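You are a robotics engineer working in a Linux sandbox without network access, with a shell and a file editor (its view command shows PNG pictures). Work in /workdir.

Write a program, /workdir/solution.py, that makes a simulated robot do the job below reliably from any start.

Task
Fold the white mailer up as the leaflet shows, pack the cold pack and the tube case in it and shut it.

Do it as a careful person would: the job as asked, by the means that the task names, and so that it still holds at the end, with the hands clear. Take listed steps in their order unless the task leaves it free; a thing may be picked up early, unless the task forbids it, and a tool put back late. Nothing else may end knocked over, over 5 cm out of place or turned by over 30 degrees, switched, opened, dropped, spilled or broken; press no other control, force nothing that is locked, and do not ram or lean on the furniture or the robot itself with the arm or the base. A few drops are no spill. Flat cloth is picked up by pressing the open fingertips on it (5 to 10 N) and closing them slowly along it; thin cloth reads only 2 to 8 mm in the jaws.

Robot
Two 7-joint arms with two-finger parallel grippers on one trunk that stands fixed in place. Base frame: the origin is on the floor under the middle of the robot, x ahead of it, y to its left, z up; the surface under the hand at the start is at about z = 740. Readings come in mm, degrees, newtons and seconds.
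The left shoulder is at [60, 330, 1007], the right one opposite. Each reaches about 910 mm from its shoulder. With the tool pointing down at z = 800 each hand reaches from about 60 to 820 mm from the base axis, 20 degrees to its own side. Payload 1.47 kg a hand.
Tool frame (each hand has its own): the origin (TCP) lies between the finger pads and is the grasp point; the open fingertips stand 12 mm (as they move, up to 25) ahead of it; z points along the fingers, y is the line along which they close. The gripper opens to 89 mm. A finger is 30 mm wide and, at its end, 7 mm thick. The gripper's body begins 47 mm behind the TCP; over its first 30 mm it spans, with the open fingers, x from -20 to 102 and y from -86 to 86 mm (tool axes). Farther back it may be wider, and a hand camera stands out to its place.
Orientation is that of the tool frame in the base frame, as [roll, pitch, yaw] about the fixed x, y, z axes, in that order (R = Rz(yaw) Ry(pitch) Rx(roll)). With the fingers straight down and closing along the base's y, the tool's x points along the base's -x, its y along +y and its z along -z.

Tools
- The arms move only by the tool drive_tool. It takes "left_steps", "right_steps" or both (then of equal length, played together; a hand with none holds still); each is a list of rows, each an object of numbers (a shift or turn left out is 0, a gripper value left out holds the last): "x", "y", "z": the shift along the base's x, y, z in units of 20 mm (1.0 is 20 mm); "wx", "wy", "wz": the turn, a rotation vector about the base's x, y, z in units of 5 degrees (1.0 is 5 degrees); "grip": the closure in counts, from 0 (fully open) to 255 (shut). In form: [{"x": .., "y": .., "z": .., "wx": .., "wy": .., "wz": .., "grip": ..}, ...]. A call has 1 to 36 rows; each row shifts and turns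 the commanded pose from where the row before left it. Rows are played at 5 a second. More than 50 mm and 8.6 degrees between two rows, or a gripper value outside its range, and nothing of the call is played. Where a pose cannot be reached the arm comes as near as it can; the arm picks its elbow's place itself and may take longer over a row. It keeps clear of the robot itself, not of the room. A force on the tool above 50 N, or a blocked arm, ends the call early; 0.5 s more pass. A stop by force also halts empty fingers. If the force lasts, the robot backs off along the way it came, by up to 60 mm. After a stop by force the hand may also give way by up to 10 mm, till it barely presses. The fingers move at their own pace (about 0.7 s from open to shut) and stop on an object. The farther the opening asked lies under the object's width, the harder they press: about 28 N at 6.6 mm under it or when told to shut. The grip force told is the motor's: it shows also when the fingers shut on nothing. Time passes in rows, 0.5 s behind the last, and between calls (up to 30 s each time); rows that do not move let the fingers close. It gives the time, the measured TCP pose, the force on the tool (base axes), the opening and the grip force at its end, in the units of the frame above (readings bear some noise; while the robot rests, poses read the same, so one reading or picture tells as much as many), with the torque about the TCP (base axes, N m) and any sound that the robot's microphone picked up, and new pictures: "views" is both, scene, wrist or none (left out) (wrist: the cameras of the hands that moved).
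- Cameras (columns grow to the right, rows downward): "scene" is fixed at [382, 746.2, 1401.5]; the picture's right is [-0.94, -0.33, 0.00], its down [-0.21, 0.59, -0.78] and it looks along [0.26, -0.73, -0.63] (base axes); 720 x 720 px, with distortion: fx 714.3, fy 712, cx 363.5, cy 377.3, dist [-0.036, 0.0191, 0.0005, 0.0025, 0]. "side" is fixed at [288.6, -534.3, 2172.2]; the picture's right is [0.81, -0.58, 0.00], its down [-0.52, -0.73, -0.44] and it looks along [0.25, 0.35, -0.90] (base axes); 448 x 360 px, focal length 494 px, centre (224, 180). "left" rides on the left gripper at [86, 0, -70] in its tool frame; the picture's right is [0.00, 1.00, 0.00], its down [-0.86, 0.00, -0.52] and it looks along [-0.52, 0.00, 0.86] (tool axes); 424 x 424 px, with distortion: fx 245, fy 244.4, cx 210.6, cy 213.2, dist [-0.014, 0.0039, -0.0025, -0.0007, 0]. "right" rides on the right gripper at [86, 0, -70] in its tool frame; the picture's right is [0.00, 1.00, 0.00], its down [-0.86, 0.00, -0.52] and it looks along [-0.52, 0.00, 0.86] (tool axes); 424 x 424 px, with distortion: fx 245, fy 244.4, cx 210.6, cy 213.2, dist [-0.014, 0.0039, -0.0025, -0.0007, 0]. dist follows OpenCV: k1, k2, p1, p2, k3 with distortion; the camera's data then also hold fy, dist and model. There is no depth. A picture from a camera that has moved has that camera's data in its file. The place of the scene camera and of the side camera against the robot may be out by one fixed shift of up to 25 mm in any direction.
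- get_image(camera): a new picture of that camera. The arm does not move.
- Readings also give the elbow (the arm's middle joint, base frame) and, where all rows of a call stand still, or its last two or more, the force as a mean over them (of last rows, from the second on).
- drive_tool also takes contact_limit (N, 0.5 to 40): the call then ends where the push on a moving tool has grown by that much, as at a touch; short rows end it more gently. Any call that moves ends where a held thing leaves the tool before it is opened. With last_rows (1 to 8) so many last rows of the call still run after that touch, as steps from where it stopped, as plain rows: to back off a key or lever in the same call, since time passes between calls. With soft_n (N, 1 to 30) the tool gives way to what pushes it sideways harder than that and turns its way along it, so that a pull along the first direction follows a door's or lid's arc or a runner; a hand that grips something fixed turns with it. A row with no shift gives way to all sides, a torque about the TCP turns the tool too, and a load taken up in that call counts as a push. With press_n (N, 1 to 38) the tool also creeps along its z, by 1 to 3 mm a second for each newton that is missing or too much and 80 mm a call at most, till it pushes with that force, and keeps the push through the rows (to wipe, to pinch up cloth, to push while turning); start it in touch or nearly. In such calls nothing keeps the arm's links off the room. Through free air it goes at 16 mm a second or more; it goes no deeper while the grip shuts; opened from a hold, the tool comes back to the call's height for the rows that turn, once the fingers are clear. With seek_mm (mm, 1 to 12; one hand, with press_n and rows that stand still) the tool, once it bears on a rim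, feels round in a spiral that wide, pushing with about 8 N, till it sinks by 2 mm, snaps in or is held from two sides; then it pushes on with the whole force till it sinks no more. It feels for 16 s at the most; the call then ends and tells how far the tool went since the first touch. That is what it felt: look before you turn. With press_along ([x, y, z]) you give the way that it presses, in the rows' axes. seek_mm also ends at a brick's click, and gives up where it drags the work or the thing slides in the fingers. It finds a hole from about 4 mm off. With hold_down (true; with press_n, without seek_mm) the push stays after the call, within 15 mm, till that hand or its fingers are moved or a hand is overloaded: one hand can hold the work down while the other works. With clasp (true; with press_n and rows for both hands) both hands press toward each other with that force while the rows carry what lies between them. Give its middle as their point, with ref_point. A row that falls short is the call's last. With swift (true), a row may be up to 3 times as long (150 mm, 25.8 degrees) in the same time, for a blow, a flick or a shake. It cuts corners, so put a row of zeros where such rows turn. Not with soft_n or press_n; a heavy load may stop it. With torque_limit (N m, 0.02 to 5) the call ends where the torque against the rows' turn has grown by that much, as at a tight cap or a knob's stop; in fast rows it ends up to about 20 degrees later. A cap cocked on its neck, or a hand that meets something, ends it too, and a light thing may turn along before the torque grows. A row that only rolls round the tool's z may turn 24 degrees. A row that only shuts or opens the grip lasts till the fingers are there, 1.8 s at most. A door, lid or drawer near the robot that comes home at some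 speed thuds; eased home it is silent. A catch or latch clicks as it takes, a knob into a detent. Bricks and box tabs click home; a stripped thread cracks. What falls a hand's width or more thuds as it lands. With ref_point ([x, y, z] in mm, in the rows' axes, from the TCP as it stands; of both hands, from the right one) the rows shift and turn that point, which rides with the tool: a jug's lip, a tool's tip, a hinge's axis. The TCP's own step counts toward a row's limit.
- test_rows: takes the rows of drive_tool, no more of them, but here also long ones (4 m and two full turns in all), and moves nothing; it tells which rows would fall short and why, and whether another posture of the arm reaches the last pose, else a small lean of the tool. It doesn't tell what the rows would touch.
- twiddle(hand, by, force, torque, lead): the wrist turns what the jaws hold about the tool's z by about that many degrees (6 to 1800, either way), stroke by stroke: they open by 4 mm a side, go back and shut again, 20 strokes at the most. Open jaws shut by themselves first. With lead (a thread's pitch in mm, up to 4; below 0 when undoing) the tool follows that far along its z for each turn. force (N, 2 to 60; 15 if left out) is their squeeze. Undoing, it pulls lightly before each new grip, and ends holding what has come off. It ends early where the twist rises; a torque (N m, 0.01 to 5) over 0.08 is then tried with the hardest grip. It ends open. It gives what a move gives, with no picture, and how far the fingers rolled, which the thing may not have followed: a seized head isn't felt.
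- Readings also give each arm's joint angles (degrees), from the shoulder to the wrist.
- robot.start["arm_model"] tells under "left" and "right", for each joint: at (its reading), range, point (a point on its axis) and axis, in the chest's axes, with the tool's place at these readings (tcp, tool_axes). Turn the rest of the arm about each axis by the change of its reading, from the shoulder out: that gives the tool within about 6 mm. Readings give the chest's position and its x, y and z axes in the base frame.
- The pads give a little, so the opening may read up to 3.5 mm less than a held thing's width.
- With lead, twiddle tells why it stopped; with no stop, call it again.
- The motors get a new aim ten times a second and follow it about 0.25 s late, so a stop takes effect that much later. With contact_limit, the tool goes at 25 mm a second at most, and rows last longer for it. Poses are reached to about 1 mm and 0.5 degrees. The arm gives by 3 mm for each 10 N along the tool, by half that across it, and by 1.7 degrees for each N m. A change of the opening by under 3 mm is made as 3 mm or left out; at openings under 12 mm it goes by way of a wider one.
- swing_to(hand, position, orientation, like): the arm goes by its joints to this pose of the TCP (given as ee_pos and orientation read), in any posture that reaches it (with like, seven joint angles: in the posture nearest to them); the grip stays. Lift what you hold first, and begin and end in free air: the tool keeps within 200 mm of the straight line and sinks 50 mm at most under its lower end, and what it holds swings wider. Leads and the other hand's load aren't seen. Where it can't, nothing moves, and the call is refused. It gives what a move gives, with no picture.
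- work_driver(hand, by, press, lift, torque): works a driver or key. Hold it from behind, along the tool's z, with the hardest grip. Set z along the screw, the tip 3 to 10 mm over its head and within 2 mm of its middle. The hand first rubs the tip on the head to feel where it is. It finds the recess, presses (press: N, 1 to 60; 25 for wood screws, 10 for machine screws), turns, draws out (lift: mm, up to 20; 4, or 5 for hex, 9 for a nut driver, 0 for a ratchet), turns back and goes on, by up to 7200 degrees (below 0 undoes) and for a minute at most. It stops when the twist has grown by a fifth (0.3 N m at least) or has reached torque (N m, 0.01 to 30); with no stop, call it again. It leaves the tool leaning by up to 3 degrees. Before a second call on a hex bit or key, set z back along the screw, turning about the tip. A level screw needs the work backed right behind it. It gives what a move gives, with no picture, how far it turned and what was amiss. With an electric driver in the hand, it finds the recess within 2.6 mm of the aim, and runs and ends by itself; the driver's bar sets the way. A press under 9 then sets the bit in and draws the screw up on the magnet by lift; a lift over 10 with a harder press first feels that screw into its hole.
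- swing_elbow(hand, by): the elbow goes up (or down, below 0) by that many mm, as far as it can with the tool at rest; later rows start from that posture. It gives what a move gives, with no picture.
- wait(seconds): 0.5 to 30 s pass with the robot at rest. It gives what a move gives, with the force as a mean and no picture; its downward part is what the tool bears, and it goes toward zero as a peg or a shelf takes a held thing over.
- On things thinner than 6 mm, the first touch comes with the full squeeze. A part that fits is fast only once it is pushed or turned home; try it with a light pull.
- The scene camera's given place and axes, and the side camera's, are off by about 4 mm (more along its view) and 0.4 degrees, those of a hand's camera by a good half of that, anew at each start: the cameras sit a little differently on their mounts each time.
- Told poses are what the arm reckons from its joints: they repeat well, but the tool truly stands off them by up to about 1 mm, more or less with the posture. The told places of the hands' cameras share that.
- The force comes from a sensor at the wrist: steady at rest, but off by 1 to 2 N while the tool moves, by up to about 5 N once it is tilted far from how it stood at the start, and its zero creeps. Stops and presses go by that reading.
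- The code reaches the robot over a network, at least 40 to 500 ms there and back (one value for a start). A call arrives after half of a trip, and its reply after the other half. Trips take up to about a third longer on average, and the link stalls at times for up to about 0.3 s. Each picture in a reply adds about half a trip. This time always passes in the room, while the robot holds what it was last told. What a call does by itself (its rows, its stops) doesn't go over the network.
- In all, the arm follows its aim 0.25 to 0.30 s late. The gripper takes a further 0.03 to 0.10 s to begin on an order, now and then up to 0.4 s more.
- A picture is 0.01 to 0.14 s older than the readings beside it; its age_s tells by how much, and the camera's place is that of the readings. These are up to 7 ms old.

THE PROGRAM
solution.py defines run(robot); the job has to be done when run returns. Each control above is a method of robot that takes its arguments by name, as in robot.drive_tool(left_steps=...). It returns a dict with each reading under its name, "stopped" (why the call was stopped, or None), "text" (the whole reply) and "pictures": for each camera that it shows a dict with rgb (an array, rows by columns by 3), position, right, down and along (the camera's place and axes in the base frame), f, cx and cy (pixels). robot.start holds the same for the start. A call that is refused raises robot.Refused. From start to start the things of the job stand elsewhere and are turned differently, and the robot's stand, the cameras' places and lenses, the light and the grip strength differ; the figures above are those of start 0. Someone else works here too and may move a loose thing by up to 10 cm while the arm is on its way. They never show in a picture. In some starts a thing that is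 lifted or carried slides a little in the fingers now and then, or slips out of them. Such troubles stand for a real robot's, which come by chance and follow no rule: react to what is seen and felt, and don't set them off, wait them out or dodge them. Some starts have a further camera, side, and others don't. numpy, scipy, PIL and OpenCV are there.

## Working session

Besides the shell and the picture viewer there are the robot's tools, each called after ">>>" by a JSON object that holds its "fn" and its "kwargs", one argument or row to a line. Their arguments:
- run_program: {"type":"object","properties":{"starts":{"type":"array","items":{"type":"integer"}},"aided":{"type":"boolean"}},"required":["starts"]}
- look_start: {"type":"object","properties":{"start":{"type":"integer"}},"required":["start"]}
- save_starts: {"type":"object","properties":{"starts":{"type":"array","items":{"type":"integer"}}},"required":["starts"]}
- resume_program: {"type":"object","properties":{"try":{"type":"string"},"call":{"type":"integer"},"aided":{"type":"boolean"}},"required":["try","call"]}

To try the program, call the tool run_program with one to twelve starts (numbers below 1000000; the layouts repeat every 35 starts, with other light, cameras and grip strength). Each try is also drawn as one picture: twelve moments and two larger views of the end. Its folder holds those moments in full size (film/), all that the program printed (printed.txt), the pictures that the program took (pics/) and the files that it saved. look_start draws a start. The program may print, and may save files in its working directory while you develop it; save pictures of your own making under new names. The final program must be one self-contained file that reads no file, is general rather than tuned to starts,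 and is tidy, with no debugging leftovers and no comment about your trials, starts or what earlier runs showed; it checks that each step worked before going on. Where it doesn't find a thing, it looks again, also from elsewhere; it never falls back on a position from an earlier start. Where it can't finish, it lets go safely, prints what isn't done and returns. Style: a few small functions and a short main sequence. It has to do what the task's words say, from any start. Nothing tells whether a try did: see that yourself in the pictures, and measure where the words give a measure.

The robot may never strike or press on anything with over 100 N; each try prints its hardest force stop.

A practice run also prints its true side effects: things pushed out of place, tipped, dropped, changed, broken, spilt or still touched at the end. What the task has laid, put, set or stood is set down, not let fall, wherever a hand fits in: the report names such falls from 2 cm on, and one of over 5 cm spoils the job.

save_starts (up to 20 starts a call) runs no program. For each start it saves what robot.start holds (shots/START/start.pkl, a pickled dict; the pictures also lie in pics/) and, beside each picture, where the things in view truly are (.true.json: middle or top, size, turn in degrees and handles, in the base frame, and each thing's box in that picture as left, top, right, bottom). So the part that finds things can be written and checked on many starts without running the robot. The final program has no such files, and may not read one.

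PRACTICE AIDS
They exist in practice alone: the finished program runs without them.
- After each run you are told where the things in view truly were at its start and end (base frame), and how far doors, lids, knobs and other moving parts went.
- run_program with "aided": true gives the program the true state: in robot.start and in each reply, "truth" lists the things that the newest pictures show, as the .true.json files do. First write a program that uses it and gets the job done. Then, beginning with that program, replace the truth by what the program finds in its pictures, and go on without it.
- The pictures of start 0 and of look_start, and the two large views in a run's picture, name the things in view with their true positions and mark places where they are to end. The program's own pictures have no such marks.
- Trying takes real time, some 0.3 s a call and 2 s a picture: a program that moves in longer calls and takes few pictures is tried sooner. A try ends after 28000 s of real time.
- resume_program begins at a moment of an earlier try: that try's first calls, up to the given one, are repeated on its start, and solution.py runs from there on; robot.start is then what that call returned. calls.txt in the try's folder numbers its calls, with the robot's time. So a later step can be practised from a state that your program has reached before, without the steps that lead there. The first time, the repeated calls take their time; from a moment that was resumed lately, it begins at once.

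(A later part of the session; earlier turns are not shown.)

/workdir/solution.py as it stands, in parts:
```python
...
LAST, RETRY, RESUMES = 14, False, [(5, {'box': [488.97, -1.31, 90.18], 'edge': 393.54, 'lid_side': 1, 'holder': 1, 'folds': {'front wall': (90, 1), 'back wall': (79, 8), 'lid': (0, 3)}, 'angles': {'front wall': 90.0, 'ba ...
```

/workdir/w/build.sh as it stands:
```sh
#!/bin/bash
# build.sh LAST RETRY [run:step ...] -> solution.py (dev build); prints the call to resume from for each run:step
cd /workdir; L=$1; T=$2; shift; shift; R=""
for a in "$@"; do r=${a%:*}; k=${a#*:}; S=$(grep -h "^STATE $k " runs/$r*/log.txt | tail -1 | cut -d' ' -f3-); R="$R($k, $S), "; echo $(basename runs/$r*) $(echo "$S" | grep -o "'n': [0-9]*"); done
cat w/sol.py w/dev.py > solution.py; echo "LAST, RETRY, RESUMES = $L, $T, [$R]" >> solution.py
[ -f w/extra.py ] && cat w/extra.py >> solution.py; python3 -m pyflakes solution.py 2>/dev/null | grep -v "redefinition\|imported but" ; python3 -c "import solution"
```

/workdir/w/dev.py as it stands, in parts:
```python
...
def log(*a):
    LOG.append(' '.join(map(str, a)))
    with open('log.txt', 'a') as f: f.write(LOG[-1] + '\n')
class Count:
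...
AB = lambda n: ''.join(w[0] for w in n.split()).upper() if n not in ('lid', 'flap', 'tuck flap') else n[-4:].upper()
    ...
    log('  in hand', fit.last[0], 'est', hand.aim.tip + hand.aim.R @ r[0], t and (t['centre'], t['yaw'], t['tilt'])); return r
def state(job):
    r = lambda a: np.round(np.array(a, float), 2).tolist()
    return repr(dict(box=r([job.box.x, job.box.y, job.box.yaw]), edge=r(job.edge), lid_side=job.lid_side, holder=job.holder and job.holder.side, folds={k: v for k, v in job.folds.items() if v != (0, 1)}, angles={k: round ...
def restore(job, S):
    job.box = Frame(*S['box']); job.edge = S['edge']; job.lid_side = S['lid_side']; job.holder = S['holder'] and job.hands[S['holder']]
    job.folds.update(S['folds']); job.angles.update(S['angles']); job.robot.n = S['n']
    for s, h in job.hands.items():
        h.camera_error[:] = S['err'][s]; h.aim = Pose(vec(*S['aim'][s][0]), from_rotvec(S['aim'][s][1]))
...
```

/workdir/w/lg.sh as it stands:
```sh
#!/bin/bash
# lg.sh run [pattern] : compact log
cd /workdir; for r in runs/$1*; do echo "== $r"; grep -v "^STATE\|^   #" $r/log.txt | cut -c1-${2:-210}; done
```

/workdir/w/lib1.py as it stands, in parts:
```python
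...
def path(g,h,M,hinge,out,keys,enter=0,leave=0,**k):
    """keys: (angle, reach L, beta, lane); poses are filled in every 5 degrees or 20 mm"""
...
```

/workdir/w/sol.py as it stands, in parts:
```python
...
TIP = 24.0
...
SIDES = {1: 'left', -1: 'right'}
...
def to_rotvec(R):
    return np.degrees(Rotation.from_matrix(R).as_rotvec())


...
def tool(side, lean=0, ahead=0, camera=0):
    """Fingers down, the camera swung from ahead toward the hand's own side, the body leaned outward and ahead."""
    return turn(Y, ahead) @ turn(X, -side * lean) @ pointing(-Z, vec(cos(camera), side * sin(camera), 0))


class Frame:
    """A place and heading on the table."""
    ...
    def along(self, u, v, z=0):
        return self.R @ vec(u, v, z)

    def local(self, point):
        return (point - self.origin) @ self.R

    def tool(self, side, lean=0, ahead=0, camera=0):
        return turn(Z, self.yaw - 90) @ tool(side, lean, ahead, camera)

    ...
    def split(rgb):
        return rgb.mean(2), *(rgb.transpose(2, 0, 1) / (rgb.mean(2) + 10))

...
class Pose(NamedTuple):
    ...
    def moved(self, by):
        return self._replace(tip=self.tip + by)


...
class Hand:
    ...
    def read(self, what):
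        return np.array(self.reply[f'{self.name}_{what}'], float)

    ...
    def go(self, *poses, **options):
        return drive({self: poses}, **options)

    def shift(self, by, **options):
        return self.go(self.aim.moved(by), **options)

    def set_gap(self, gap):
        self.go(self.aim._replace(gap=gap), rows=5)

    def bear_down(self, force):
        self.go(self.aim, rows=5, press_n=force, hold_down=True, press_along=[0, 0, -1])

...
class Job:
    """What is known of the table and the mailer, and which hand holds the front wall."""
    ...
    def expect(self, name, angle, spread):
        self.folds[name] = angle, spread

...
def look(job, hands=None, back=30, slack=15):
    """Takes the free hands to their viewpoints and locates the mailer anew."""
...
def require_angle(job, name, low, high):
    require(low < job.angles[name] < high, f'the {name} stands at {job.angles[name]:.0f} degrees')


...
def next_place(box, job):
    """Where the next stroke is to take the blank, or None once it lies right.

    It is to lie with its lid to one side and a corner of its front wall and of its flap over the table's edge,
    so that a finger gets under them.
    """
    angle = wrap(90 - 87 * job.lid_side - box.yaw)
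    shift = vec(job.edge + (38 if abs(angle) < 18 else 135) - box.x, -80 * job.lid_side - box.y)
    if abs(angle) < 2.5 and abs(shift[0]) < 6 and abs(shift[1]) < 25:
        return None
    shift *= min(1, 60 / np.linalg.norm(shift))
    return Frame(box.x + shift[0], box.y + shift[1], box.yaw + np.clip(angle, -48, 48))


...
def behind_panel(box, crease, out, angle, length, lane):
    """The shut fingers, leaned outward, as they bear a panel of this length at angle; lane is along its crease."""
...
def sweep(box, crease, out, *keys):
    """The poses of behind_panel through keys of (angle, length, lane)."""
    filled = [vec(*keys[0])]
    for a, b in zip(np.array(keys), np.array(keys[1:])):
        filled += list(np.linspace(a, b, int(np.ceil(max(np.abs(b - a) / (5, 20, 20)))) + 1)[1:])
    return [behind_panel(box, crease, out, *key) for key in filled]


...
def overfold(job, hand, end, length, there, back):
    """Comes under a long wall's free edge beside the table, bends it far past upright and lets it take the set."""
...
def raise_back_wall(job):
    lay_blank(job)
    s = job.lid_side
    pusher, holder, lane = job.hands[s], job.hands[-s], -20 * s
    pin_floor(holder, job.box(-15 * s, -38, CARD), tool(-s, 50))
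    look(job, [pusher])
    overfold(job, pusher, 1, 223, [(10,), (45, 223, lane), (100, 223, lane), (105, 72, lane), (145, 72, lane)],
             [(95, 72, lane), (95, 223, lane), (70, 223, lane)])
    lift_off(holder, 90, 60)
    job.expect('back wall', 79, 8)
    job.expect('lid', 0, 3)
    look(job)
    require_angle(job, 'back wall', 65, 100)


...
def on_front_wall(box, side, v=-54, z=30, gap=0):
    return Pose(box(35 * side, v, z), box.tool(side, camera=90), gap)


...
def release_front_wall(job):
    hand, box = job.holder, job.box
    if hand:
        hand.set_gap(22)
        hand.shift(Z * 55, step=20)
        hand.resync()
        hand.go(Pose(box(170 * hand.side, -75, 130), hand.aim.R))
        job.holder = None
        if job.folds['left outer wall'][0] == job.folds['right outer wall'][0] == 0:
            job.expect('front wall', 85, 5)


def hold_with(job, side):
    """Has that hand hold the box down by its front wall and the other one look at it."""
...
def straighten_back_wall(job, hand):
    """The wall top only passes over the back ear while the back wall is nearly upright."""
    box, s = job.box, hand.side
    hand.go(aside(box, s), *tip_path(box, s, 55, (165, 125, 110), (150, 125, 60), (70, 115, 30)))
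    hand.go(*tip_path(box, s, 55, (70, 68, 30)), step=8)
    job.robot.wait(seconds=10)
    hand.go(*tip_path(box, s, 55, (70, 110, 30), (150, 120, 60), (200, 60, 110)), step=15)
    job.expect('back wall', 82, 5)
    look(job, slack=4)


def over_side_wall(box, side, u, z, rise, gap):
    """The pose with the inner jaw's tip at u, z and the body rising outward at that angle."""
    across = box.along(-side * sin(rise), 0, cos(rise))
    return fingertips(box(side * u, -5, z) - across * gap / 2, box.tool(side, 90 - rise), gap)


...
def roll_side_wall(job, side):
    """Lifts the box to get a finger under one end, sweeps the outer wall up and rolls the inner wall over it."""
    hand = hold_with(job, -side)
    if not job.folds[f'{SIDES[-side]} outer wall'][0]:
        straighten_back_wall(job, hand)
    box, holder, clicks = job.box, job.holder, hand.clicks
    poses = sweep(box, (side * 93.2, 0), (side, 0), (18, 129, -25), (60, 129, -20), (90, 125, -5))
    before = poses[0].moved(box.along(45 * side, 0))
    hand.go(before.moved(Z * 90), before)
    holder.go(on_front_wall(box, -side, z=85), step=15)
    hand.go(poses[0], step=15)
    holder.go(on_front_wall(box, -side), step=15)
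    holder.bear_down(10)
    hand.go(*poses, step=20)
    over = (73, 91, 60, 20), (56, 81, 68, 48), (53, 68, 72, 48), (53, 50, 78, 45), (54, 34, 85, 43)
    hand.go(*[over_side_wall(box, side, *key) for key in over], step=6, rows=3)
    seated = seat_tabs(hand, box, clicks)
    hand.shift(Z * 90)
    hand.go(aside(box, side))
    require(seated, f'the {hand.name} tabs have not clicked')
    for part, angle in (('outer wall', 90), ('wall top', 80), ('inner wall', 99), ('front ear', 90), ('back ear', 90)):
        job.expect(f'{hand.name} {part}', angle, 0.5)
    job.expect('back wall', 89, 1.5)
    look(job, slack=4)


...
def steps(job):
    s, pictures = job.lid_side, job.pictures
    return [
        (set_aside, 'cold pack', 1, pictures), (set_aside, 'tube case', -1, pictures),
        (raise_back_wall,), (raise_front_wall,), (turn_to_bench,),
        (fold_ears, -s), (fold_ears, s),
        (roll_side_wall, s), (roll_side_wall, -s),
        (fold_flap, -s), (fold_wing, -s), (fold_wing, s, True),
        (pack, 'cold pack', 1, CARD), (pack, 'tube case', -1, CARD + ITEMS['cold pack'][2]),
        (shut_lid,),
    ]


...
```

View /workdir/w/m.png

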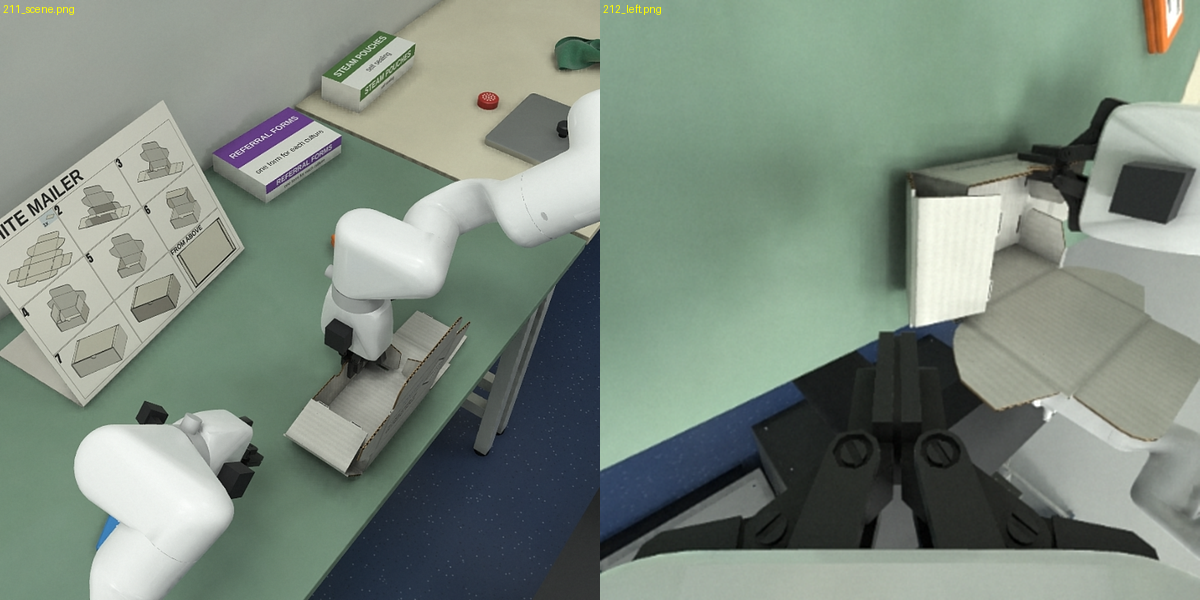

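```bash
cd /workdir
python3 - <<'E'
s=open('w/sol.py').read()
s=s.replace("(105, 72, lane), (145, 72, lane)]","(105, 72, lane), (156, 72, lane)]")
s=s.replace("shift *= min(1, 60 / np.linalg.norm(shift))","shift *= 60 / max(np.linalg.norm(shift), 60)")
s=s.replace("""    job.expect('back wall', 79, 8)
    job.expect('lid', 0, 3)""","""    job.expect('back wall', 85, 8)
    job.expect('lid', -5, 8)""")
open('w/sol.py','w').write(s)
d=open('w/dev.py').read()
d=d.replace("def state(job):","""_lay = lay_blank
def lay_blank(job):
    _lay(job); log('STATE', 2, state(job))
def peek(job, tag=''):
    job.robot.T = {}; job.robot.get_image(camera='scene'); T = job.robot.T; m = T.get('white mailer') or {}
    log('  peek', tag, m.get('centre'), m.get('yaw'), ' '.join(f"{AB(k)}={t['now']:.0f}" for k, t in sorted(T.items()) if abs(t.get('now') or 0) > 2))
def state(job):""")
open('w/dev.py','w').write(d)
import re
L=open('runs/051_start3/log.txt').read()
st=[l for l in L.split('\n') if l.startswith('STATE 2')][0]
S=eval(st[8:]); S['box']=[427.4,-80.9,362.5]; S['n']=56
S['aim']={1:[[0,0,0],[0,0,0]],-1:[[0,0,0],[0,0,0]]}
import sys; sys.path.insert(0,'w'); import sol, numpy as np
for side in (1,-1):
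    S['aim'][side]=[[431.5-30,-80+200*side,940.0], sol.to_rotvec(sol.tool(side,10,camera=90)).round(2).tolist()]
open('runs/051_start3/log.txt','a').write('STATE 2 '+repr(S)+'\n')
E
w/build.sh 7 False 051_start3:2
```

```text
051_start3 'n': 56
```

>>> {"fn": "resume_program", "kwargs": {
  "try": "051_start3",
  "call": 56,
  "aided": true
}}

```text
start 3: the program ran to its end; ended at 485 s after 126 calls; force stops 0; side effects: mailer front is still touched; picture: runs/054_start3/film.png
truly, at the start (base frame, mm): white mailer middle [531.0, 42.0, 741.0], turned -79.0 degrees; cold pack middle [663.0, 307.0, 748.0], turned -65.0 degrees; white mailer inside top [535.0, 43.0, 743.0], turned -79.0 degrees; tube case middle [711.0, -303.0, 751.0], turned -125.0 degrees
truly, at the end (base frame, mm): white mailer middle [497.0, 3.0, 742.0], turned 91.0 degrees; cold pack middle [650.0, 353.0, 748.0], turned -65.0 degrees; white mailer inside top [493.0, 3.0, 743.0], turned 91.0 degrees; tube case middle [711.0, -303.0, 751.0], turned -125.0 degrees; white mailer front wall middle [551.0, 3.0, 773.0], turned to 90.5 degrees (shut 90.0, open 0.0); white mailer left front ear middle [528.0, -90.0, 771.0], turned to 82.9 degrees (shut 90.0, open 0.0); white mailer left back ear middle [463.0, -86.0, 775.0], turned to 93.3 degrees (shut 90.0, open 0.0); white mailer left outer wall middle [499.0, -122.0, 742.0], turned to 0.1 degrees (shut 90.0, open 0.0); white mailer back wall middle [438.0, 2.0, 773.0], turned to 81.0 degrees (shut 90.0, open 0.0); white mailer right front ear middle [526.0, 93.0, 771.0], turned to 89.3 degrees (shut 90.0, open 0.0); white mailer lid middle [426.0, 2.0, 856.0], turned to 0.6 degrees (shut 90.0, open 0.0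); white mailer left wall top middle [499.0, -157.0, 742.0], turned to -0.0 degrees (shut 90.0, open 0.0); white mailer right inner wall middle [496.0, 106.0, 809.0], turned to 71.9 degrees (shut 90.0, open 0.0); white mailer right back ear middle [461.0, 94.0, 775.0], turned to 87.0 degrees (shut 90.0, open 0.0); white mailer left lid wing middle [427.0, -103.0, 856.0], turned to -0.6 degrees (shut 90.0, open 0.0); white mailer right outer wall middle [496.0, 116.0, 766.0], turned to 51.8 degrees (shut 90.0, open 0.0)
truly, parts that move: white mailer left inner wall turns from 90 (shut) to 0 (open) degrees: 0 at the start, 0 to 0 on the way, -0 at the end; white mailer left wall top turns from 90 (shut) to 0 (open) degrees: 0 at the start, 0 to 0 on the way, -0 at the end; white mailer left back ear turns from 90 (shut) to 0 (open) degrees: 0 at the start, -27 to 168.6 on the way, 93.3 at the end; white mailer left outer wall turns from 90 (shut) to 0 (open) degrees: -0 at the start, -0.4 to 0.2 on the way, 0.1 at the end; white mailer left lid wing turns from 90 (shut) to 0 (open) degrees: 0 at the start, -0.7 to 0.2 on the way, -0.6 at the end; white mailer left front ear turns from 90 (shut) to 0 (open) degrees: -0 at the start, -8.3 to 158.9 on the way, 82.9 at the end; white mailer back wall turns from 90 (shut) to 0 (open) degrees: -0 at the start, -0.1 to 146 on the way, 81 at the end; white mailer lid turns from 90 (shut) to 0 (open) degrees: -0 at the start, -10.7 to 5.8 on the way, 0.6 at the end
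FAIL ['STEP 7 roll_side_wall call 141 t 383.6'] Trouble('the left tabs have not clicked') | require(seated, f'the {hand.name} tabs have not clicked')
```

```bash
cd /workdir && w/lg.sh 054 150 | grep "fit\|STEP" | sed 's/moved.*err/err/; s/sd.*sh//'; grep "^   #" runs/054_start3/log.txt | sed -n '5,16p' | cut -c1-150 | sed 's/J\[[^]]*\]//g'
```

```text
STEP 2 raise_back_wall call 56 t 120.5
  fit #61 ok [425.9 -80.9 362.4] err [-0.1  0.1  0.4]  0.001 
  fit #66 ok [426.3 -80.2 362.5] err [-0.7  0.8  0.5]  0.000 
  fit #76 ok [430.2 -83.4 361.9] err [ 0.2  0.6 -0.1]  0.002 BW=87/86 LBE=-0/-13 RBE=-0/-13
STEP 3 raise_front_wall call 76 t 198.2
  fit #82 ok [431.5 -85.4 362.1] err [-0.5  0.6  0.1]  0.003 BW=82/79 LID=-4/0 LBE=-0/-13 RBE=-0/-13
  fit #94 ok [433.2 -82.3 360.6] err [ 0.2  0.7 -0.4]  0.001 FW=83/83 BW=80/79 LBE=-0/-13 RBE=-0/-13
STEP 4 turn_to_bench call 94 t 272.2
  fit #104 ok [487.8  -0.8  90.2] err [-1.2  0.2  0.2]  0.000 FW=90/90 BW=79/78 LBE=0/-13 RBE=0/-13
STEP 5 fold_ears call 104 t 298.7
  fit #116 ok [491.6   0.4  90.4] err [-0.4  0.4  0.4]  0.000 FW=90/90 BW=78/76 LBE=0/-10 RFE=85/83 RBE=8
STEP 6 fold_ears call 116 t 329.3
  fit #122 ok [490.7   0.8  90.4] err [-0.3  0.8  0.4]  0.000 FW=84/83 BW=77/77 LBE=-0/-10 RFE=85/83 R
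  fit #129 ok [490.6   2.7  90.3] err [-1.4  1.7  0.3]  0.001 FW=90/90 BW=77/77 LBE=-0/-10 RFE=85/83 RB
  fit #141 ok [494.4   1.8  90.2] err [-0.6  1.8  0.2]  0.000 FW=90/91 BW=79/77 LID=-3/-1 LFE=85/82 LB
STEP 7 roll_side_wall call 141 t 383.6
  fit #147 ok [494.7   2.   90.5] err [-0.3  1.   0.5]  0.012 FW=90/90 BW=86/87 LID=-14/1 LFE=85/82 LBE=85
   #63 drive t132 r [ 413 -138  764] F[-0.2  0.2 -0.1] w0.0  
   #64 drive t134 r [ 413 -138  763] F[-5.3 -0.9 18.5] w0.0  
   #65 drive t135 l [396 123 964] F[0.2 0.1 0. ] w0.0  
   #67 swing t140 l [354 241 879] F[-0.2  0.4 -0.2] w0.0  
   #68 drive t142 l [354 240 709] F[-0.1  0.4  0.1] w0.0  
   #69 drive t150 l [404 -29 862] F[0.3 1.5 1.1] w0.0  
   #70 drive t154 l [407 -57 790] F[-3.7 16.2 12.9] w0.0  
   #71 wait t185 l [408 -60 790] F[-1.6 11.1  9.6] w0.0  r [ 416 -142  763] F[ 0.1 -8.  20.4] w0.0 J[-97 -67 102 144 111
   #72 drive t192 l [398  94 936] F[-0.3  0.3 -0.3] w0.0  
   #73 drive t195 r [ 412 -184  883] F[-0.3 -0.2 -0.5] w0.0  
   #74 drive t198 l [396 125 964] F[ 0.   0.2 -0.1] w0.0  r [ 397 -284  964] F[-0.1 -0.2 -0.4] w0.0 J[-93 -82  55
   #77 drive t203 l [ 446  -73 1054] F[0.  0.  0.1] w0.0  
```

```bash
cd /workdir && cat > w/extra.py <<'E'
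def _trace(hand, box, keys):
    for key in keys:
        hand.go(over_side_wall(box, hand.side, *key), step=6, rows=3); show(hand, box, key)
def show(hand, box, tag):
    R = Rotation.from_euler('xyz', hand.read('orientation'), degrees=True).as_matrix()
    peek(JOB, f"{tag} tip{box.local(hand.read('ee_pos') + R[:, 2] * TIP)} F{hand.read('ft_force') @ box.R} w{hand.read('grip_width')} c{hand.clicks}")
def roll_side_wall(job, side):
    hand = hold_with(job, -side)
    if not job.folds[f'{SIDES[-side]} outer wall'][0]:
        straighten_back_wall(job, hand)
    box, holder, clicks = job.box, job.holder, hand.clicks
    poses = sweep(box, (side * 93.2, 0), (side, 0), (18, 129, -25), (60, 129, -20), (90, 125, -5))
    before = poses[0].moved(box.along(45 * side, 0))
    hand.go(before.moved(Z * 90), before)
    holder.go(on_front_wall(box, -side, z=85), step=15); show(hand, box, 'lifted')
    hand.go(poses[0], step=15)
    holder.go(on_front_wall(box, -side), step=15)
    holder.bear_down(10); show(hand, box, 'lowered')
    hand.go(*poses, step=20); show(hand, box, 'swept')
    log('STATE', 70, state(job))
    _trace(hand, box, [(73, 91, 60, 20), (56, 81, 68, 48), (53, 68, 72, 48), (53, 50, 78, 45), (54, 34, 85, 43), (62, 22, 90, 34), (72, 20, 90, 24), (79, 21, 90, 17), (85, 23, 90, 10)])
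    hand.set_gap(0); show(hand, box, 'shut')
    for _ in range(4):
        hand.shift(-4 * Z, rows=3); show(hand, box, 'down')
E
w/build.sh 7 False 054_start3:7
```

```text
054_start3 'n': 141
```

>>> {"fn": "resume_program", "kwargs": {
  "try": "054_start3",
  "call": 141,
  "aided": true
}}

```text
start 3: the program ran to its end; ended at 463 s after 43 calls; force stops 0; side effects: mailer front is still touched; mailer right side is still touched; mailer right inner is still touched; picture: runs/055_start3/film.png
truly, at the start (base frame, mm): white mailer middle [531.0, 42.0, 741.0], turned -79.0 degrees; cold pack middle [663.0, 307.0, 748.0], turned -65.0 degrees; white mailer inside top [535.0, 43.0, 743.0], turned -79.0 degrees; tube case middle [711.0, -303.0, 751.0], turned -125.0 degrees
truly, at the end (base frame, mm): white mailer middle [496.0, 2.0, 741.0], turned 90.0 degrees; cold pack middle [650.0, 353.0, 748.0], turned -65.0 degrees; white mailer inside top [492.0, 2.0, 743.0], turned 90.0 degrees; tube case middle [711.0, -303.0, 751.0], turned -125.0 degrees; white mailer right inner wall middle [496.0, 89.0, 776.0], turned to 115.5 degrees (shut 90.0, open 0.0); white mailer right outer wall middle [496.0, 95.0, 773.0], turned to 90.3 degrees (shut 90.0, open 0.0); white mailer right wall top middle [496.0, 92.0, 806.0], turned to 64.3 degrees (shut 90.0, open 0.0); white mailer right front ear middle [526.0, 92.0, 772.0], turned to 89.9 degrees (shut 90.0, open 0.0); white mailer right back ear middle [461.0, 92.0, 775.0], turned to 89.9 degrees (shut 90.0, open 0.0); white mailer front wall middle [550.0, 2.0, 773.0], turned to 90.2 degrees (shut 90.0, open 0.0); white mailer left front ear middle [527.0, -91.0, 772.0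], turned to 83.1 degrees (shut 90.0, open 0.0); white mailer left back ear middle [462.0, -86.0, 775.0], turned to 95.1 degrees (shut 90.0, open 0.0); white mailer right lid wing middle [425.0, 107.0, 856.0], turned to 1.0 degrees (shut 90.0, open 0.0); white mailer back wall middle [437.0, 1.0, 773.0], turned to 81.2 degrees (shut 90.0, open 0.0); white mailer left outer wall middle [497.0, -123.0, 742.0], turned to 0.2 degrees (shut 90.0, open 0.0); white mailer lid middle [425.0, 1.0, 856.0], turned to 0.7 degrees (shut 90.0, open 0.0)
truly, parts that move: white mailer lid turns from 90 (shut) to 0 (open) degrees: 0.1 at the start, -10.7 to 5.8 on the way, 0.7 at the end; white mailer tuck flap turns from 90 (shut) to 0 (open) degrees: 0.1 at the start, 0.1 to 1.3 on the way, 0.8 at the end; white mailer left lid wing turns from 90 (shut) to 0 (open) degrees: 0.2 at the start, -0.7 to 0.2 on the way, -0.7 at the end; white mailer front wall turns from 90 (shut) to 0 (open) degrees: 0 at the start, 0 to 138.8 on the way, 90.2 at the end; white mailer back wall turns from 90 (shut) to 0 (open) degrees: -0.1 at the start, -0.1 to 146 on the way, 81.2 at the end; white mailer right lid wing turns from 90 (shut) to 0 (open) degrees: 0.3 at the start, -1 to 11.7 on the way, 1 at the end; white mailer left front ear turns from 90 (shut) to 0 (open) degrees: 0.1 at the start, -8.3 to 157.5 on the way, 83.1 at the end; white mailer left back ear turns from 90 (shut) to 0 (open) degrees: 0.2 at the start, -27 to 171.1 on the way, 95.1 at the end
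done; calls 184
```

```bash
cd /workdir && grep "peek\|fit" runs/055_start3/log.txt | cut -c8-220 | sed 's/LBE=9[0-9] LFE=8[0-9]//'; cat runs/041_start3/printed.txt | cut -c1-200 | head -20
```

```text
147 ok [494.4   2.1  90.3] moved [0.  0.3 0.1] err [0.4 1.1 0.3] sd [1.  0.7 0.3] n 98 sh 0.011 FW=91/90 BW=86/87 LID=-12/1 LFE=85/80 LBE=85/94 RFE=85/83 RBE=85/95
lifted tip[253.7 -24.6   9.2] F[ 0.7 -0.1  0.1] w0.0 c0 [500.0, 2.0, 766.0] 90.0 BW=79 FW=64  RBE=93 RFE=80
lowered tip[209.4 -24.8   8.8] F[ 3.3 -0.   0.1] w0.0 c0 [495.0, 3.0, 742.0] 91.0 BW=78 FW=90  RBE=93 RFE=80 RIW=7 ROW=12 RWT=8
swept tip[100.3  -4.4 101.4] F[ 1.2 -0.5  0.2] w0.0 c0 [495.0, 3.0, 742.0] 91.0 BW=78 FW=90  RBE=93 RFE=89 RIW=4 ROW=87 RWT=4
(73, 91, 60, 20) tip[82.2 -4.9 86.4] F[ 1.3 -0.7  2.6] w20.1 c0 [495.0, 3.0, 741.0] 91.0 BW=78 FW=90  RBE=93 RFE=90 RIW=13 ROW=90 RWT=32
(56, 81, 68, 48) tip[77.8 -4.5 69.8] F[0.2 0.1 2. ] w48.3 c0 [495.0, 3.0, 741.0] 91.0 BW=78 FW=90  RBE=93 RFE=90 RIW=12 ROW=90 RWT=59
(53, 68, 72, 48) tip[75.9 -4.7 58.9] F[ 0.8 -0.4  2.5] w48.3 c0 [495.0, 3.0, 741.0] 91.0 BW=79 FW=90  RBE=96 RFE=90 RIW=20 ROW=90 RWT=70
(53, 50, 78, 45) tip[75.1 -4.9 44.4] F[ 0.5 -0.2  2.9] w45.6 c0 [495.0, 3.0, 741.0] 91.0 BW=79 FW=90  RBE=96 RFE=90 RIW=43 ROW=90 RWT=73
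(54, 34, 85, 43) tip[75.8 -4.8 30.5] F[-0.6  0.1  1.4] w42.8 c0 [495.0, 3.0, 741.0] 91.0 BW=79 FW=90  RBE=93 RFE=90 RIW=65 ROW=90 RWT=70
(62, 22, 90, 34) tip[79.4 -5.2 22.1] F[ 1.3 -0.5  2.8] w33.3 c0 [495.0, 3.0, 741.0] 91.0 BW=79 FW=90  RBE=93 RFE=90 RIW=83 ROW=90 RWT=68
(72, 20, 90, 24) tip[83.5 -4.5 20.4] F[ 0.4 -0.9  2.6] w24.1 c0 [496.0, 3.0, 741.0] 91.0 BW=80 FW=90  RBE=91 RFE=90 RIW=96 ROW=90 RWT=66
(79, 21, 90, 17) tip[87.3 -4.7 19.9] F[-0.  -1.2  0.1] w16.7 c0 [496.0, 3.0, 742.0] 91.0 BW=80 FW=90  RBE=89 RFE=90 RIW=106 ROW=89 RWT=65
(85, 23, 90, 10) tip[89.8 -5.  21.5] F[ 1.2 -1.   0. ] w11.2 c0 [496.0, 3.0, 743.0] 91.0 BW=81 FW=91  RBE=90 RFE=90 RIW=115 ROW=90 RWT=62
shut tip[90.7 -4.7 21.8] F[ 2.7 -0.7 -0.3] w9.2 c0 [496.0, 3.0, 743.0] 91.0 BW=81 FW=91  RBE=90 RFE=90 RIW=117 ROW=90 RWT=63
down tip[90.6 -4.8 21.5] F[4.6 2.7 4.9] w9.2 c0 [496.0, 3.0, 742.0] 91.0 BW=81 FW=91  RBE=90 RFE=90 RIW=117 ROW=90 RWT=62
down tip[90.5 -4.9 20.5] F[ 7.1  5.1 12.2] w9.2 c0 [496.0, 2.0, 741.0] 91.0 BW=81 FW=90  RBE=90 RFE=90 RIW=117 ROW=90 RWT=63
down tip[90.3 -5.3 20.3] F[ 9.7  7.4 20.7] w9.2 c0 [496.0, 2.0, 741.0] 91.0 BW=81 FW=90  RBE=90 RFE=90 RIW=117 ROW=90 RWT=63
down tip[90.1 -6.1 17.8] F[ 9.6  5.4 21.6] w9.2 c0 [496.0, 2.0, 741.0] 90.0 BW=81 FW=90  RBE=90 RFE=90 RIW=116 ROW=90 RWT=64
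STOP stopped in row 20 (left hand): the held thing left the tool; the commanded pose is now the measured one
a RIW=51 ROW=90 RWT=99 [-1.2  0.6  0.3] 34.3 [77.8 -4.4 22.5] [509.0, -2.0, 741.0] 151
(72, 20, 90, 24) RIW=60 ROW=90 RWT=99 [-2.3 -0.2  2.8] 25.2 [82.5 -5.3 21.5] [509.0, -2.0, 741.0] 154
(79, 21, 90, 17) RIW=78 ROW=89 RWT=87 [-2.3 -0.   3.2] 20.7 [85.7 -5.2 22.5] [509.0, -1.0, 741.0] 157
(85, 23, 90, 10) RIW=104 ROW=90 RWT=70 [-2.3 -1.4  2. ] 13.6 [89.3 -5.3 23.5] [509.0, -1.0, 741.0] 160
shut RIW=106 ROW=90 RWT=74 [1.6 0.  3.1] 9.2 [91.6 -5.1 23.3] [509.0, -1.0, 741.0] 163
seat RIW=106 ROW=90 RWT=74 [3.1 2.2 9.5] 9.2 [91.5 -5.2 23.2] [509.0, -1.0, 741.0] 166
seat RIW=104 ROW=90 RWT=76 [ 5.1  5.4 17.3] 9.2 [91.3 -5.2 23.1] [509.0, -1.0, 741.0] 169
!! ['heard: click, click']
seat RIW=101 ROW=90 RWT=80 [ 5.1  6.3 20.8] 9.5 [90.9 -5.7 21.6] [509.0, -1.0, 741.0] 172
rolled RIW=100 ROW=90 RWT=80 [ 0.1  0.1 -0.3] 35.7 [ 90.3  -5.  101.8] [509.0, -1.0, 742.0] 176
```

```bash
cd /workdir && mv w/extra.py w/extra_roll.py
python3 - <<'E'
s=open('w/sol.py').read()
old=s[s.index("def roll_side_wall(job, side):"):s.index("    over = (73, 91, 60, 20)")]
new='''def under_side_wall(box, side):
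    """The way to the place beside a side wall from which a finger goes in under it."""
    pose = behind_panel(box, (side * 93.2, 0), (side, 0), 18, 129, -25).moved(box.along(45 * side, 0))
    return pose.moved(Z * 90), pose


def raise_side_wall(job, side):
    """Lifts the box to get a finger under one end and bends that wall up so far that it stays off the table."""
    hand = hold_with(job, -side)
    box, holder = job.box, job.holder
    poses = sweep(box, (side * 93.2, 0), (side, 0), (18, 129, -25), (52, 129, -25))
    hand.go(*under_side_wall(box, side))
    holder.go(on_front_wall(box, -side, z=85), step=15)
    hand.go(poses[0], step=15)
    holder.go(on_front_wall(box, -side), step=15)
    holder.bear_down(10)
    hand.go(*poses, *poses[::-1], *under_side_wall(box, side)[::-1], step=20)
    job.expect(f'{hand.name} outer wall', 22, 6)
    job.expect(f'{hand.name} wall top', 2, 2)
    job.expect(f'{hand.name} inner wall', 2, 2)
    look(job, slack=4)
    require_angle(job, f'{hand.name} outer wall', 12, 40)


def roll_side_wall(job, side):
    """Sweeps the outer wall upright and rolls the inner wall over the ears till its tabs are in their slots."""
    hand = hold_with(job, -side)
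    if job.folds[f'{SIDES[-side]} outer wall'][0] < 90:
        straighten_back_wall(job, hand)
    box, clicks = job.box, hand.clicks
    hand.go(*under_side_wall(box, side))
    hand.go(*sweep(box, (side * 93.2, 0), (side, 0), (18, 129, -25), (60, 129, -20), (90, 125, -5)), step=20)
'''
s=s.replace(old,new)
s=s.replace("(roll_side_wall, s), (roll_side_wall, -s),","(raise_side_wall, s), (roll_side_wall, s), (raise_side_wall, -s), (roll_side_wall, -s),")
s=s.replace("""    job.expect('back wall', 85, 8)
    job.expect('lid', -5, 8)""","""    job.expect('back wall', 82, 8)
    job.expect('lid', 0, 1.5)
    for side in SIDES.values():
        job.expect(f'{side} back ear', -11, 3)""")
s=s.replace("job.expect('back wall', 82, 5)\n","job.expect('back wall', 86, 5)\n")
s=s.replace("if job.folds['left outer wall'][0] == job.folds['right outer wall'][0] == 0:","if max(job.folds['left outer wall'][0], job.folds['right outer wall'][0]) < 90:")
open('w/sol.py','w').write(s)
L=open('runs/054_start3/log.txt').read().replace("'lid': (-5, 8)","'lid': (0, 1.5)")
open('runs/054_start3/log.txt','w').write(L)
E
w/build.sh 20 False 054_start3:7
```

```text
054_start3 'n': 141
```

>>> {"fn": "resume_program", "kwargs": {
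  "try": "054_start3",
  "call": 141,
  "aided": true
}}

```text
start 3: the program ran to its end; ended at 662 s after 114 calls; force stops 0; side effects: none; picture: runs/056_start3/film.png
truly, at the start (base frame, mm): white mailer middle [531.0, 42.0, 741.0], turned -79.0 degrees; cold pack middle [663.0, 307.0, 748.0], turned -65.0 degrees; white mailer inside top [535.0, 43.0, 743.0], turned -79.0 degrees; tube case middle [711.0, -303.0, 751.0], turned -125.0 degrees
truly, at the end (base frame, mm): white mailer middle [501.0, 0.0, 741.0], turned 91.0 degrees; cold pack middle [573.0, 265.0, 748.0], turned -81.0 degrees; white mailer inside top [497.0, 0.0, 743.0], turned 91.0 degrees; tube case middle [711.0, -303.0, 751.0], turned -125.0 degrees; white mailer right front ear middle [529.0, 90.0, 771.0], turned to 89.5 degrees (shut 90.0, open 0.0); white mailer right outer wall middle [499.0, 93.0, 773.0], turned to 89.6 degrees (shut 90.0, open 0.0); white mailer right wall top middle [499.0, 90.0, 805.0], turned to 80.1 degrees (shut 90.0, open 0.0); white mailer right inner wall middle [499.0, 86.0, 775.0], turned to 99.2 degrees (shut 90.0, open 0.0); white mailer left lid wing middle [441.0, -83.0, 862.0], turned to 90.6 degrees (shut 90.0, open 0.0); white mailer right back ear middle [468.0, 89.0, 772.0], turned to 89.5 degrees (shut 90.0, open 0.0); white mailer left wall top middle [502.0, -90.0, 805.0], turned to 80.9 degrees (shut 90.0, open 0.0); white mailer right lid wing middle [437.0, 78.0, 862.0], turned to 96.9 degrees (shut 90.0, open 0.0); white mailer tuck flap middle [401.0, -2.0, 921.0], turned to 48.8 degrees (shut 90.0, open 0.0); white mailer left outer wall middle [502.0, -94.0, 773.0], turned to 89.6 degrees (shut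 90.0, open 0.0); white mailer left inner wall middle [502.0, -87.0, 775.0], turned to 98.4 degrees (shut 90.0, open 0.0); white mailer front wall middle [554.0, 1.0, 773.0], turned to 90.4 degrees (shut 90.0, open 0.0)
truly, parts that move: white mailer front wall turns from 90 (shut) to 0 (open) degrees: 90.4 at the start, 63.7 to 91 on the way, 90.4 at the end; white mailer left front ear turns from 90 (shut) to 0 (open) degrees: 83.1 at the start, 83.1 to 90 on the way, 89.5 at the end; white mailer left back ear turns from 90 (shut) to 0 (open) degrees: 95.2 at the start, 89.5 to 95.2 on the way, 89.5 at the end; white mailer left outer wall turns from 90 (shut) to 0 (open) degrees: 0.2 at the start, 0.2 to 90.4 on the way, 89.6 at the end; white mailer back wall turns from 90 (shut) to 0 (open) degrees: 78 at the start, 77.1 to 92.6 on the way, 89.3 at the end; white mailer right front ear turns from 90 (shut) to 0 (open) degrees: 79.9 at the start, 79.9 to 89.9 on the way, 89.5 at the end; white mailer left wall top turns from 90 (shut) to 0 (open) degrees: -0 at the start, -0 to 99 on the way, 80.9 at the end; white mailer lid turns from 90 (shut) to 0 (open) degrees: -0.5 at the start, -33.9 to 4.3 on the way, -29.8 at the end
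FAIL ['STEP 14 pack call 238 t 634.3'] Trouble('stopped in row 7 (left hand): the held thing left the tool; the commanded pose is now the measured one') | require(not stop or 'left the tool' in stop and not carrying, stop)
```

```bash
cd /workdir && cat > w/lg.sh <<'E'
#!/bin/bash
# lg.sh run [width] : compact log
cd /workdir; for r in runs/$1*; do echo "== $r"; grep -v "^STATE\|^  File\|^     \|^    [a-z~]\|^truth\|^FAIL Trace" $r/log.txt | grep -v "^   #.*J\[[-0-9 ]*\] *$" | sed 's/moved \[[^]]*\] //; s/sd \[[^]]*\] //; s/J\[[^]]*\]//g; s/  */ /g' | cut -c1-${2:-200}; done
E
cat > w/cl.sh <<'E'
#!/bin/bash
# cl.sh run from to [J] : calls
cd /workdir; grep "^   #" runs/$1*/log.txt | awk -v a=$2 -v b=$3 '{n=substr($1,2)+0; if(n>=a&&n<=b)print}' | if [ -z "$4" ]; then sed 's/J\[[^]]*\]//g'; else cat; fi | sed 's/  */ /g' | cut -c1-220
E
chmod +x w/*.sh; w/lg.sh 056
```

```text
== runs/056_start3
STEP 7 raise_side_wall call 141 t 385.4
 fit #149 ok [495.5 3.7 90.4] err [-0.5 0.7 0.4] n 118 sh 0.000 FW=90/90 BW=77/77 LFE=85/86 LBE=85/93 LOW=19/19 RFE=85/83 RBE=85/95
STEP 8 roll_side_wall call 149 t 405.9
 fit #155 ok [496.2 4.4 90. ] err [-0.8 1.4 0. ] n 95 sh 0.000 FW=90/90 BW=89/87 LFE=85/86 LBE=85/93 LOW=19/18 RFE=85/83 RBE=85/95
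 #164 drive t458 l [502 94 784] F[-8.4 10.1 31.1] w9.5 heard: click, click
 fit #169 ok [495.9 5. 90.3] err [-0.1 1. 0.3] n 82 sh 0.000 FW=90/90 BW=89/88 RFE=85/83 RBE=85/95
STEP 9 raise_side_wall call 169 t 468.1
 fit #175 ok [495.9 4.3 90.4] err [-0.1 0.3 0.4] n 202 sh 0.000 FW=91/90 BW=89/88 RFE=85/83 RBE=85/95
 fit #182 ok [495.8 2.5 90.7] err [-0.2 -0.5 -0.3] n 93 sh 0.000 FW=90/90 BW=89/88 RFE=85/83 RBE=85/95
 fit #190 ok [496.6 -0.4 91.2] err [-0.4 -0.4 0.2] n 90 sh 0.000 FW=90/90 BW=89/88 RFE=85/86 RBE=85/95 ROW=19/13
STEP 10 roll_side_wall call 190 t 510.4
 #199 drive t536 r [505 -90 785] F[-10.8 -6.8 29.3] w9.5 heard: click, click
 fit #204 ok [497.2 -0.2 91.7] err [-0.8 -0.2 0.7] n 53 sh 0.002 FW=90/90 BW=90/89
STEP 11 fold_flap call 204 t 547.6
 fit #212 ok [496.6 -0.5 90.8] err [-0.4 0.5 -0.2] n 91 sh 0.002 FW=90/90 BW=89/89 FLAP=60/63
STEP 12 fold_wing call 212 t 572.4
 fit #218 ok [497.6 1.4 90.5] err [-0.4 -0.6 -0.5] n 90 sh 0.002 FW=90/90 BW=88/89 FLAP=52/49 RW=94/91
STEP 13 fold_wing call 218 t 591.3
 fit #224 ok [497.7 2.3 91. ] err [-0.3 0.3 -0. ] n 175 sh 0.001 FW=91/90 BW=90/89 FLAP=58/49 RW=94/91
 fit #231 ok [498.5 3. 90.9] err [-0.5 1. -0.1] n 80 sh 0.001 FW=90/90 BW=90/89 FLAP=58/49 RW=94/91
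 fit #238 ok [499.8 1. 91.2] err [-1.2 1. 0.2] n 92 sh 0.000 FW=90/90 BW=89/89 LID=-27/-34 FLAP=58/49 LW=94/97 RW=94/91
STEP 14 pack call 238 t 634.3
 fit #244 ok [499.9 0.6 91.1] err [-1.1 0.6 0.1] n 271 sh 0.000 FW=91/90 BW=89/89 LID=-30/-30 FLAP=51/49 LW=93/97 RW=93/91
 item cold pack [643.5 340.9 118.6] None
 item cold pack [650.7 351.9 115.8] ([650.0, 353.0, 748.0], -65.0, 0)
 #252 drive t660 l [546 231 784] F[ 0.5 0.7 -0.3] w47.6 stopped in row 7 (left hand): the held thing left the tool; the commanded pose is now the measured one
<run_path>.Trouble: stopped in row 7 (left hand): the held thing left the tool; the commanded pose is now the measured one
```

```bash
cd /workdir && w/cl.sh 056 158 166; w/cl.sh 056 193 201; w/cl.sh 056 245 253; grep -h "grasp_force\|grip force" runs/056_start3/calls.txt | head -3; head -3 runs/056_start3/calls.txt
```

```text
 #158 drive t446 l [501 82 794] F[-0.6 -1. 1.2] w42.8 
 #159 drive t450 l [501 93 786] F[ 1. -2.6 2.4] w13.6 
 #160 drive t452 l [501 94 787] F[1.5 1.2 2.3] w9.2 
 #161 drive t454 l [501 94 787] F[-1.3 2.8 9.2] w9.2 
 #162 drive t455 l [501 94 786] F[-3.9 5.7 18.2] w9.2 
 #163 drive t457 l [501 94 786] F[-7.7 9. 27.7] w9.2 
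 #164 drive t458 l [502 94 784] F[-8.4 10.1 31.1] w9.5 heard: click, click
 #165 drive t461 l [502 94 784] F[0.1 0.1 0. ] w35.4 
 #166 drive t463 l [501 95 860] F[ 0.3 0.3 -0.3] w35.4 
 #193 drive t524 r [504 -76 796] F[-0.4 -0.2 2. ] w42.8 
 #194 drive t528 r [503 -89 787] F[-0.9 -0.1 0.2] w13.6 
 #195 drive t530 r [503 -91 787] F[-0.2 -3. -0.2] w9.2 
 #196 drive t531 r [503 -90 786] F[-3.6 -4.7 8.9] w9.2 
 #197 drive t533 r [503 -90 786] F[-7.1 -5.8 16.7] w9.2 
 #198 drive t534 r [504 -90 786] F[-10.2 -6.6 25.5] w9.2 
 #199 drive t536 r [505 -90 785] F[-10.8 -6.8 29.3] w9.5 heard: click, click
 #200 drive t539 r [505 -90 785] F[ 0.1 -0.3 -0.4] w35.4 
 #201 drive t541 r [503 -89 861] F[ 0.1 -0.2 -0.3] w35.4 
 #245 swing t647 l [644 342 954] F[ 0.3 0.5 -0.4] w0.0 
 #246 drive t649 l [644 340 874] F[0.6 0.5 0.2] w88.7 
 #248 drive t651 l [650 351 808] F[ 0.4 0.4 -0.3] w78.9 
 #249 drive t654 l [651 352 768] F[0.4 0.4 0. ] w78.9 
 #250 drive t656 l [651 352 768] F[0.4 0.6 0. ] w55.1 
 #251 drive t657 l [651 352 785] F[ 0.4 0.6 -1.1] w55.1 
 #252 drive t660 l [546 231 784] F[ 0.5 0.7 -0.3] w47.6 stopped in row 7 (left hand): the held thing left the tool; the commanded pose is now the measured one
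1 3.5 s swing_to
2 7.2 s swing_to
3 9.5 s drive_tool
```

```bash
cd /workdir && cat > w/extra.py <<'E'
def show(hand, box, tag):
    R = Rotation.from_euler('xyz', hand.read('orientation'), degrees=True).as_matrix()
    JOB.robot.T = {}; JOB.robot.get_image(camera='scene'); T = JOB.robot.T
    log('  peek', f"{tag} tip{box.local(hand.read('ee_pos') + R[:, 2] * TIP)} F{hand.read('ft_force') @ box.R} w{hand.read('grip_width')} g{hand.read('grasp_force')} c{hand.clicks}", ' '.join(f"{AB(k)}={t['now']:.1f}" for k, t in sorted(T.items()) if AB(k) in ('BW', 'RIW', 'RWT', 'ROW')))
def run(robot):
    global JOB
    JOB = job = Job(Count(robot)); restore(job, RESUMES[0][1])
    box = job.box = Frame(496.2, 4.4, 90.0); hand = job.hands[1]
    hand.aim = over_side_wall(box, 1, 54, 34, 85, 43)._replace(gap=None)
    for key in (62, 22, 90, 34), (72, 20, 90, 24), (79, 23, 90, 17), (82, 26, 90, 13):
        hand.go(over_side_wall(box, 1, *key), step=6, rows=3); show(hand, box, key)
    p = over_side_wall(box, 1, 85, 26, 90, 10)
    hand.go(p.moved(-3 * Z)._replace(gap=None), p.moved(-6 * Z)._replace(gap=0), p.moved(-9 * Z)._replace(gap=0), step=6); show(hand, box, 'shut')
    for _ in range(7):
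        if hand.clicks < 2: hand.shift(-2.5 * Z, rows=2); show(hand, box, 'down')
E
w/build.sh 20 False 056_start3:8
```

```text
056_start3 'n': 149
```

>>> {"fn": "resume_program", "kwargs": {
  "try": "056_start3",
  "call": 158,
  "aided": true
}}

```text
start 3: the program ran to its end; ended at 464 s after 16 calls; force stops 0; side effects: mailer front is still touched; mailer right side is still touched; mailer right inner is still touched; picture: runs/057_start3/film.png
truly, at the start (base frame, mm): white mailer middle [531.0, 42.0, 741.0], turned -79.0 degrees; cold pack middle [663.0, 307.0, 748.0], turned -65.0 degrees; white mailer inside top [535.0, 43.0, 743.0], turned -79.0 degrees; tube case middle [711.0, -303.0, 751.0], turned -125.0 degrees
truly, at the end (base frame, mm): white mailer middle [497.0, 4.0, 741.0], turned 90.0 degrees; cold pack middle [650.0, 353.0, 748.0], turned -65.0 degrees; white mailer inside top [493.0, 4.0, 743.0], turned 90.0 degrees; tube case middle [711.0, -303.0, 751.0], turned -125.0 degrees; white mailer right inner wall middle [497.0, 91.0, 775.0], turned to 100.3 degrees (shut 90.0, open 0.0); white mailer right outer wall middle [497.0, 98.0, 773.0], turned to 90.3 degrees (shut 90.0, open 0.0); white mailer right wall top middle [497.0, 94.0, 805.0], turned to 80.0 degrees (shut 90.0, open 0.0); white mailer right front ear middle [527.0, 95.0, 771.0], turned to 89.8 degrees (shut 90.0, open 0.0); white mailer right back ear middle [465.0, 94.0, 773.0], turned to 89.8 degrees (shut 90.0, open 0.0); white mailer front wall middle [551.0, 5.0, 773.0], turned to 90.4 degrees (shut 90.0, open 0.0); white mailer left front ear middle [527.0, -88.0, 771.0], turned to 83.1 degrees (shut 90.0, open 0.0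); white mailer right lid wing middle [438.0, 110.0, 857.0], turned to 1.0 degrees (shut 90.0, open 0.0); white mailer left back ear middle [465.0, -83.0, 773.0], turned to 95.1 degrees (shut 90.0, open 0.0); white mailer back wall middle [441.0, 4.0, 773.0], turned to 86.8 degrees (shut 90.0, open 0.0); white mailer left outer wall middle [497.0, -121.0, 742.0], turned to 0.2 degrees (shut 90.0, open 0.0); white mailer lid middle [438.0, 4.0, 857.0], turned to 1.3 degrees (shut 90.0, open 0.0)
truly, parts that move: white mailer front wall turns from 90 (shut) to 0 (open) degrees: 90.4 at the start, 63.7 to 91 on the way, 90.4 at the end; white mailer left front ear turns from 90 (shut) to 0 (open) degrees: 83.1 at the start, 83.1 to 83.1 on the way, 83.1 at the end; white mailer left back ear turns from 90 (shut) to 0 (open) degrees: 95.2 at the start, 95.1 to 95.2 on the way, 95.1 at the end; white mailer left outer wall turns from 90 (shut) to 0 (open) degrees: 0.2 at the start, 0.2 to 0.2 on the way, 0.2 at the end; white mailer back wall turns from 90 (shut) to 0 (open) degrees: 78 at the start, 77.1 to 92.6 on the way, 86.8 at the end; white mailer right front ear turns from 90 (shut) to 0 (open) degrees: 79.9 at the start, 79.9 to 90.1 on the way, 89.8 at the end; white mailer left wall top turns from 90 (shut) to 0 (open) degrees: -0 at the start, -0 to -0 on the way, -0 at the end; white mailer lid turns from 90 (shut) to 0 (open) degrees: -0.5 at the start, -0.5 to 4.3 on the way, 1.3 at the end
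```

```bash
cd /workdir && w/lg.sh 057; grep -n "^15[6-9] \|^1 " runs/056_start3/calls.txt
```

```text
== runs/057_start3
 peek (62, 22, 90, 34) tip[78.7 -5.2 21.2] F[-1. -0.8 1.1] w34.0 g1.1 c0 BW=86.6 RIW=53.1 ROW=90.3 RWT=98.6
 peek (72, 20, 90, 24) tip[81.2 -4.6 20.7] F[-2.9 0.4 3.8] w25.2 g2.8 c0 BW=86.6 RIW=61.5 ROW=89.8 RWT=98.4
 peek (79, 23, 90, 17) tip[85.4 -4.2 22. ] F[-3.4 -1.4 0.3] w20.1 g7.8 c0 BW=86.5 RIW=82.4 ROW=89.0 RWT=84.2
 peek (82, 26, 90, 13) tip[88. -4.2 23.7] F[-3.1 -1.4 -3.8] w15.3 g6.5 c0 BW=86.4 RIW=99.5 ROW=89.4 RWT=73.1
 peek shut tip[90.6 -4.8 22.8] F[ 3.6 5.2 16.2] w9.2 g25.5 c0 BW=86.3 RIW=109.3 ROW=90.0 RWT=70.8
 peek down tip[90.5 -4.9 22.7] F[ 4.6 6.6 20.3] w9.2 g25.6 c0 BW=86.3 RIW=108.3 ROW=90.1 RWT=71.9
 peek down tip[90.4 -5. 22.4] F[ 5.8 8. 24.2] w9.2 g25.7 c0 BW=86.3 RIW=106.1 ROW=90.2 RWT=74.1
 #164 drive t463 l [501 94 786] F[-8.8 7. 27.5] w9.5 heard: click, click
 peek down tip[90.2 -5.1 21.5] F[ 7. 8.8 27.5] w9.5 g25.7 c2 BW=86.7 RIW=100.4 ROW=90.3 RWT=80.0
1:1 3.5 s swing_to
156:156 437.3 s drive_tool
157:157 441.9 s drive_tool
158:158 446.2 s drive_tool
159:159 450.1 s drive_tool
```

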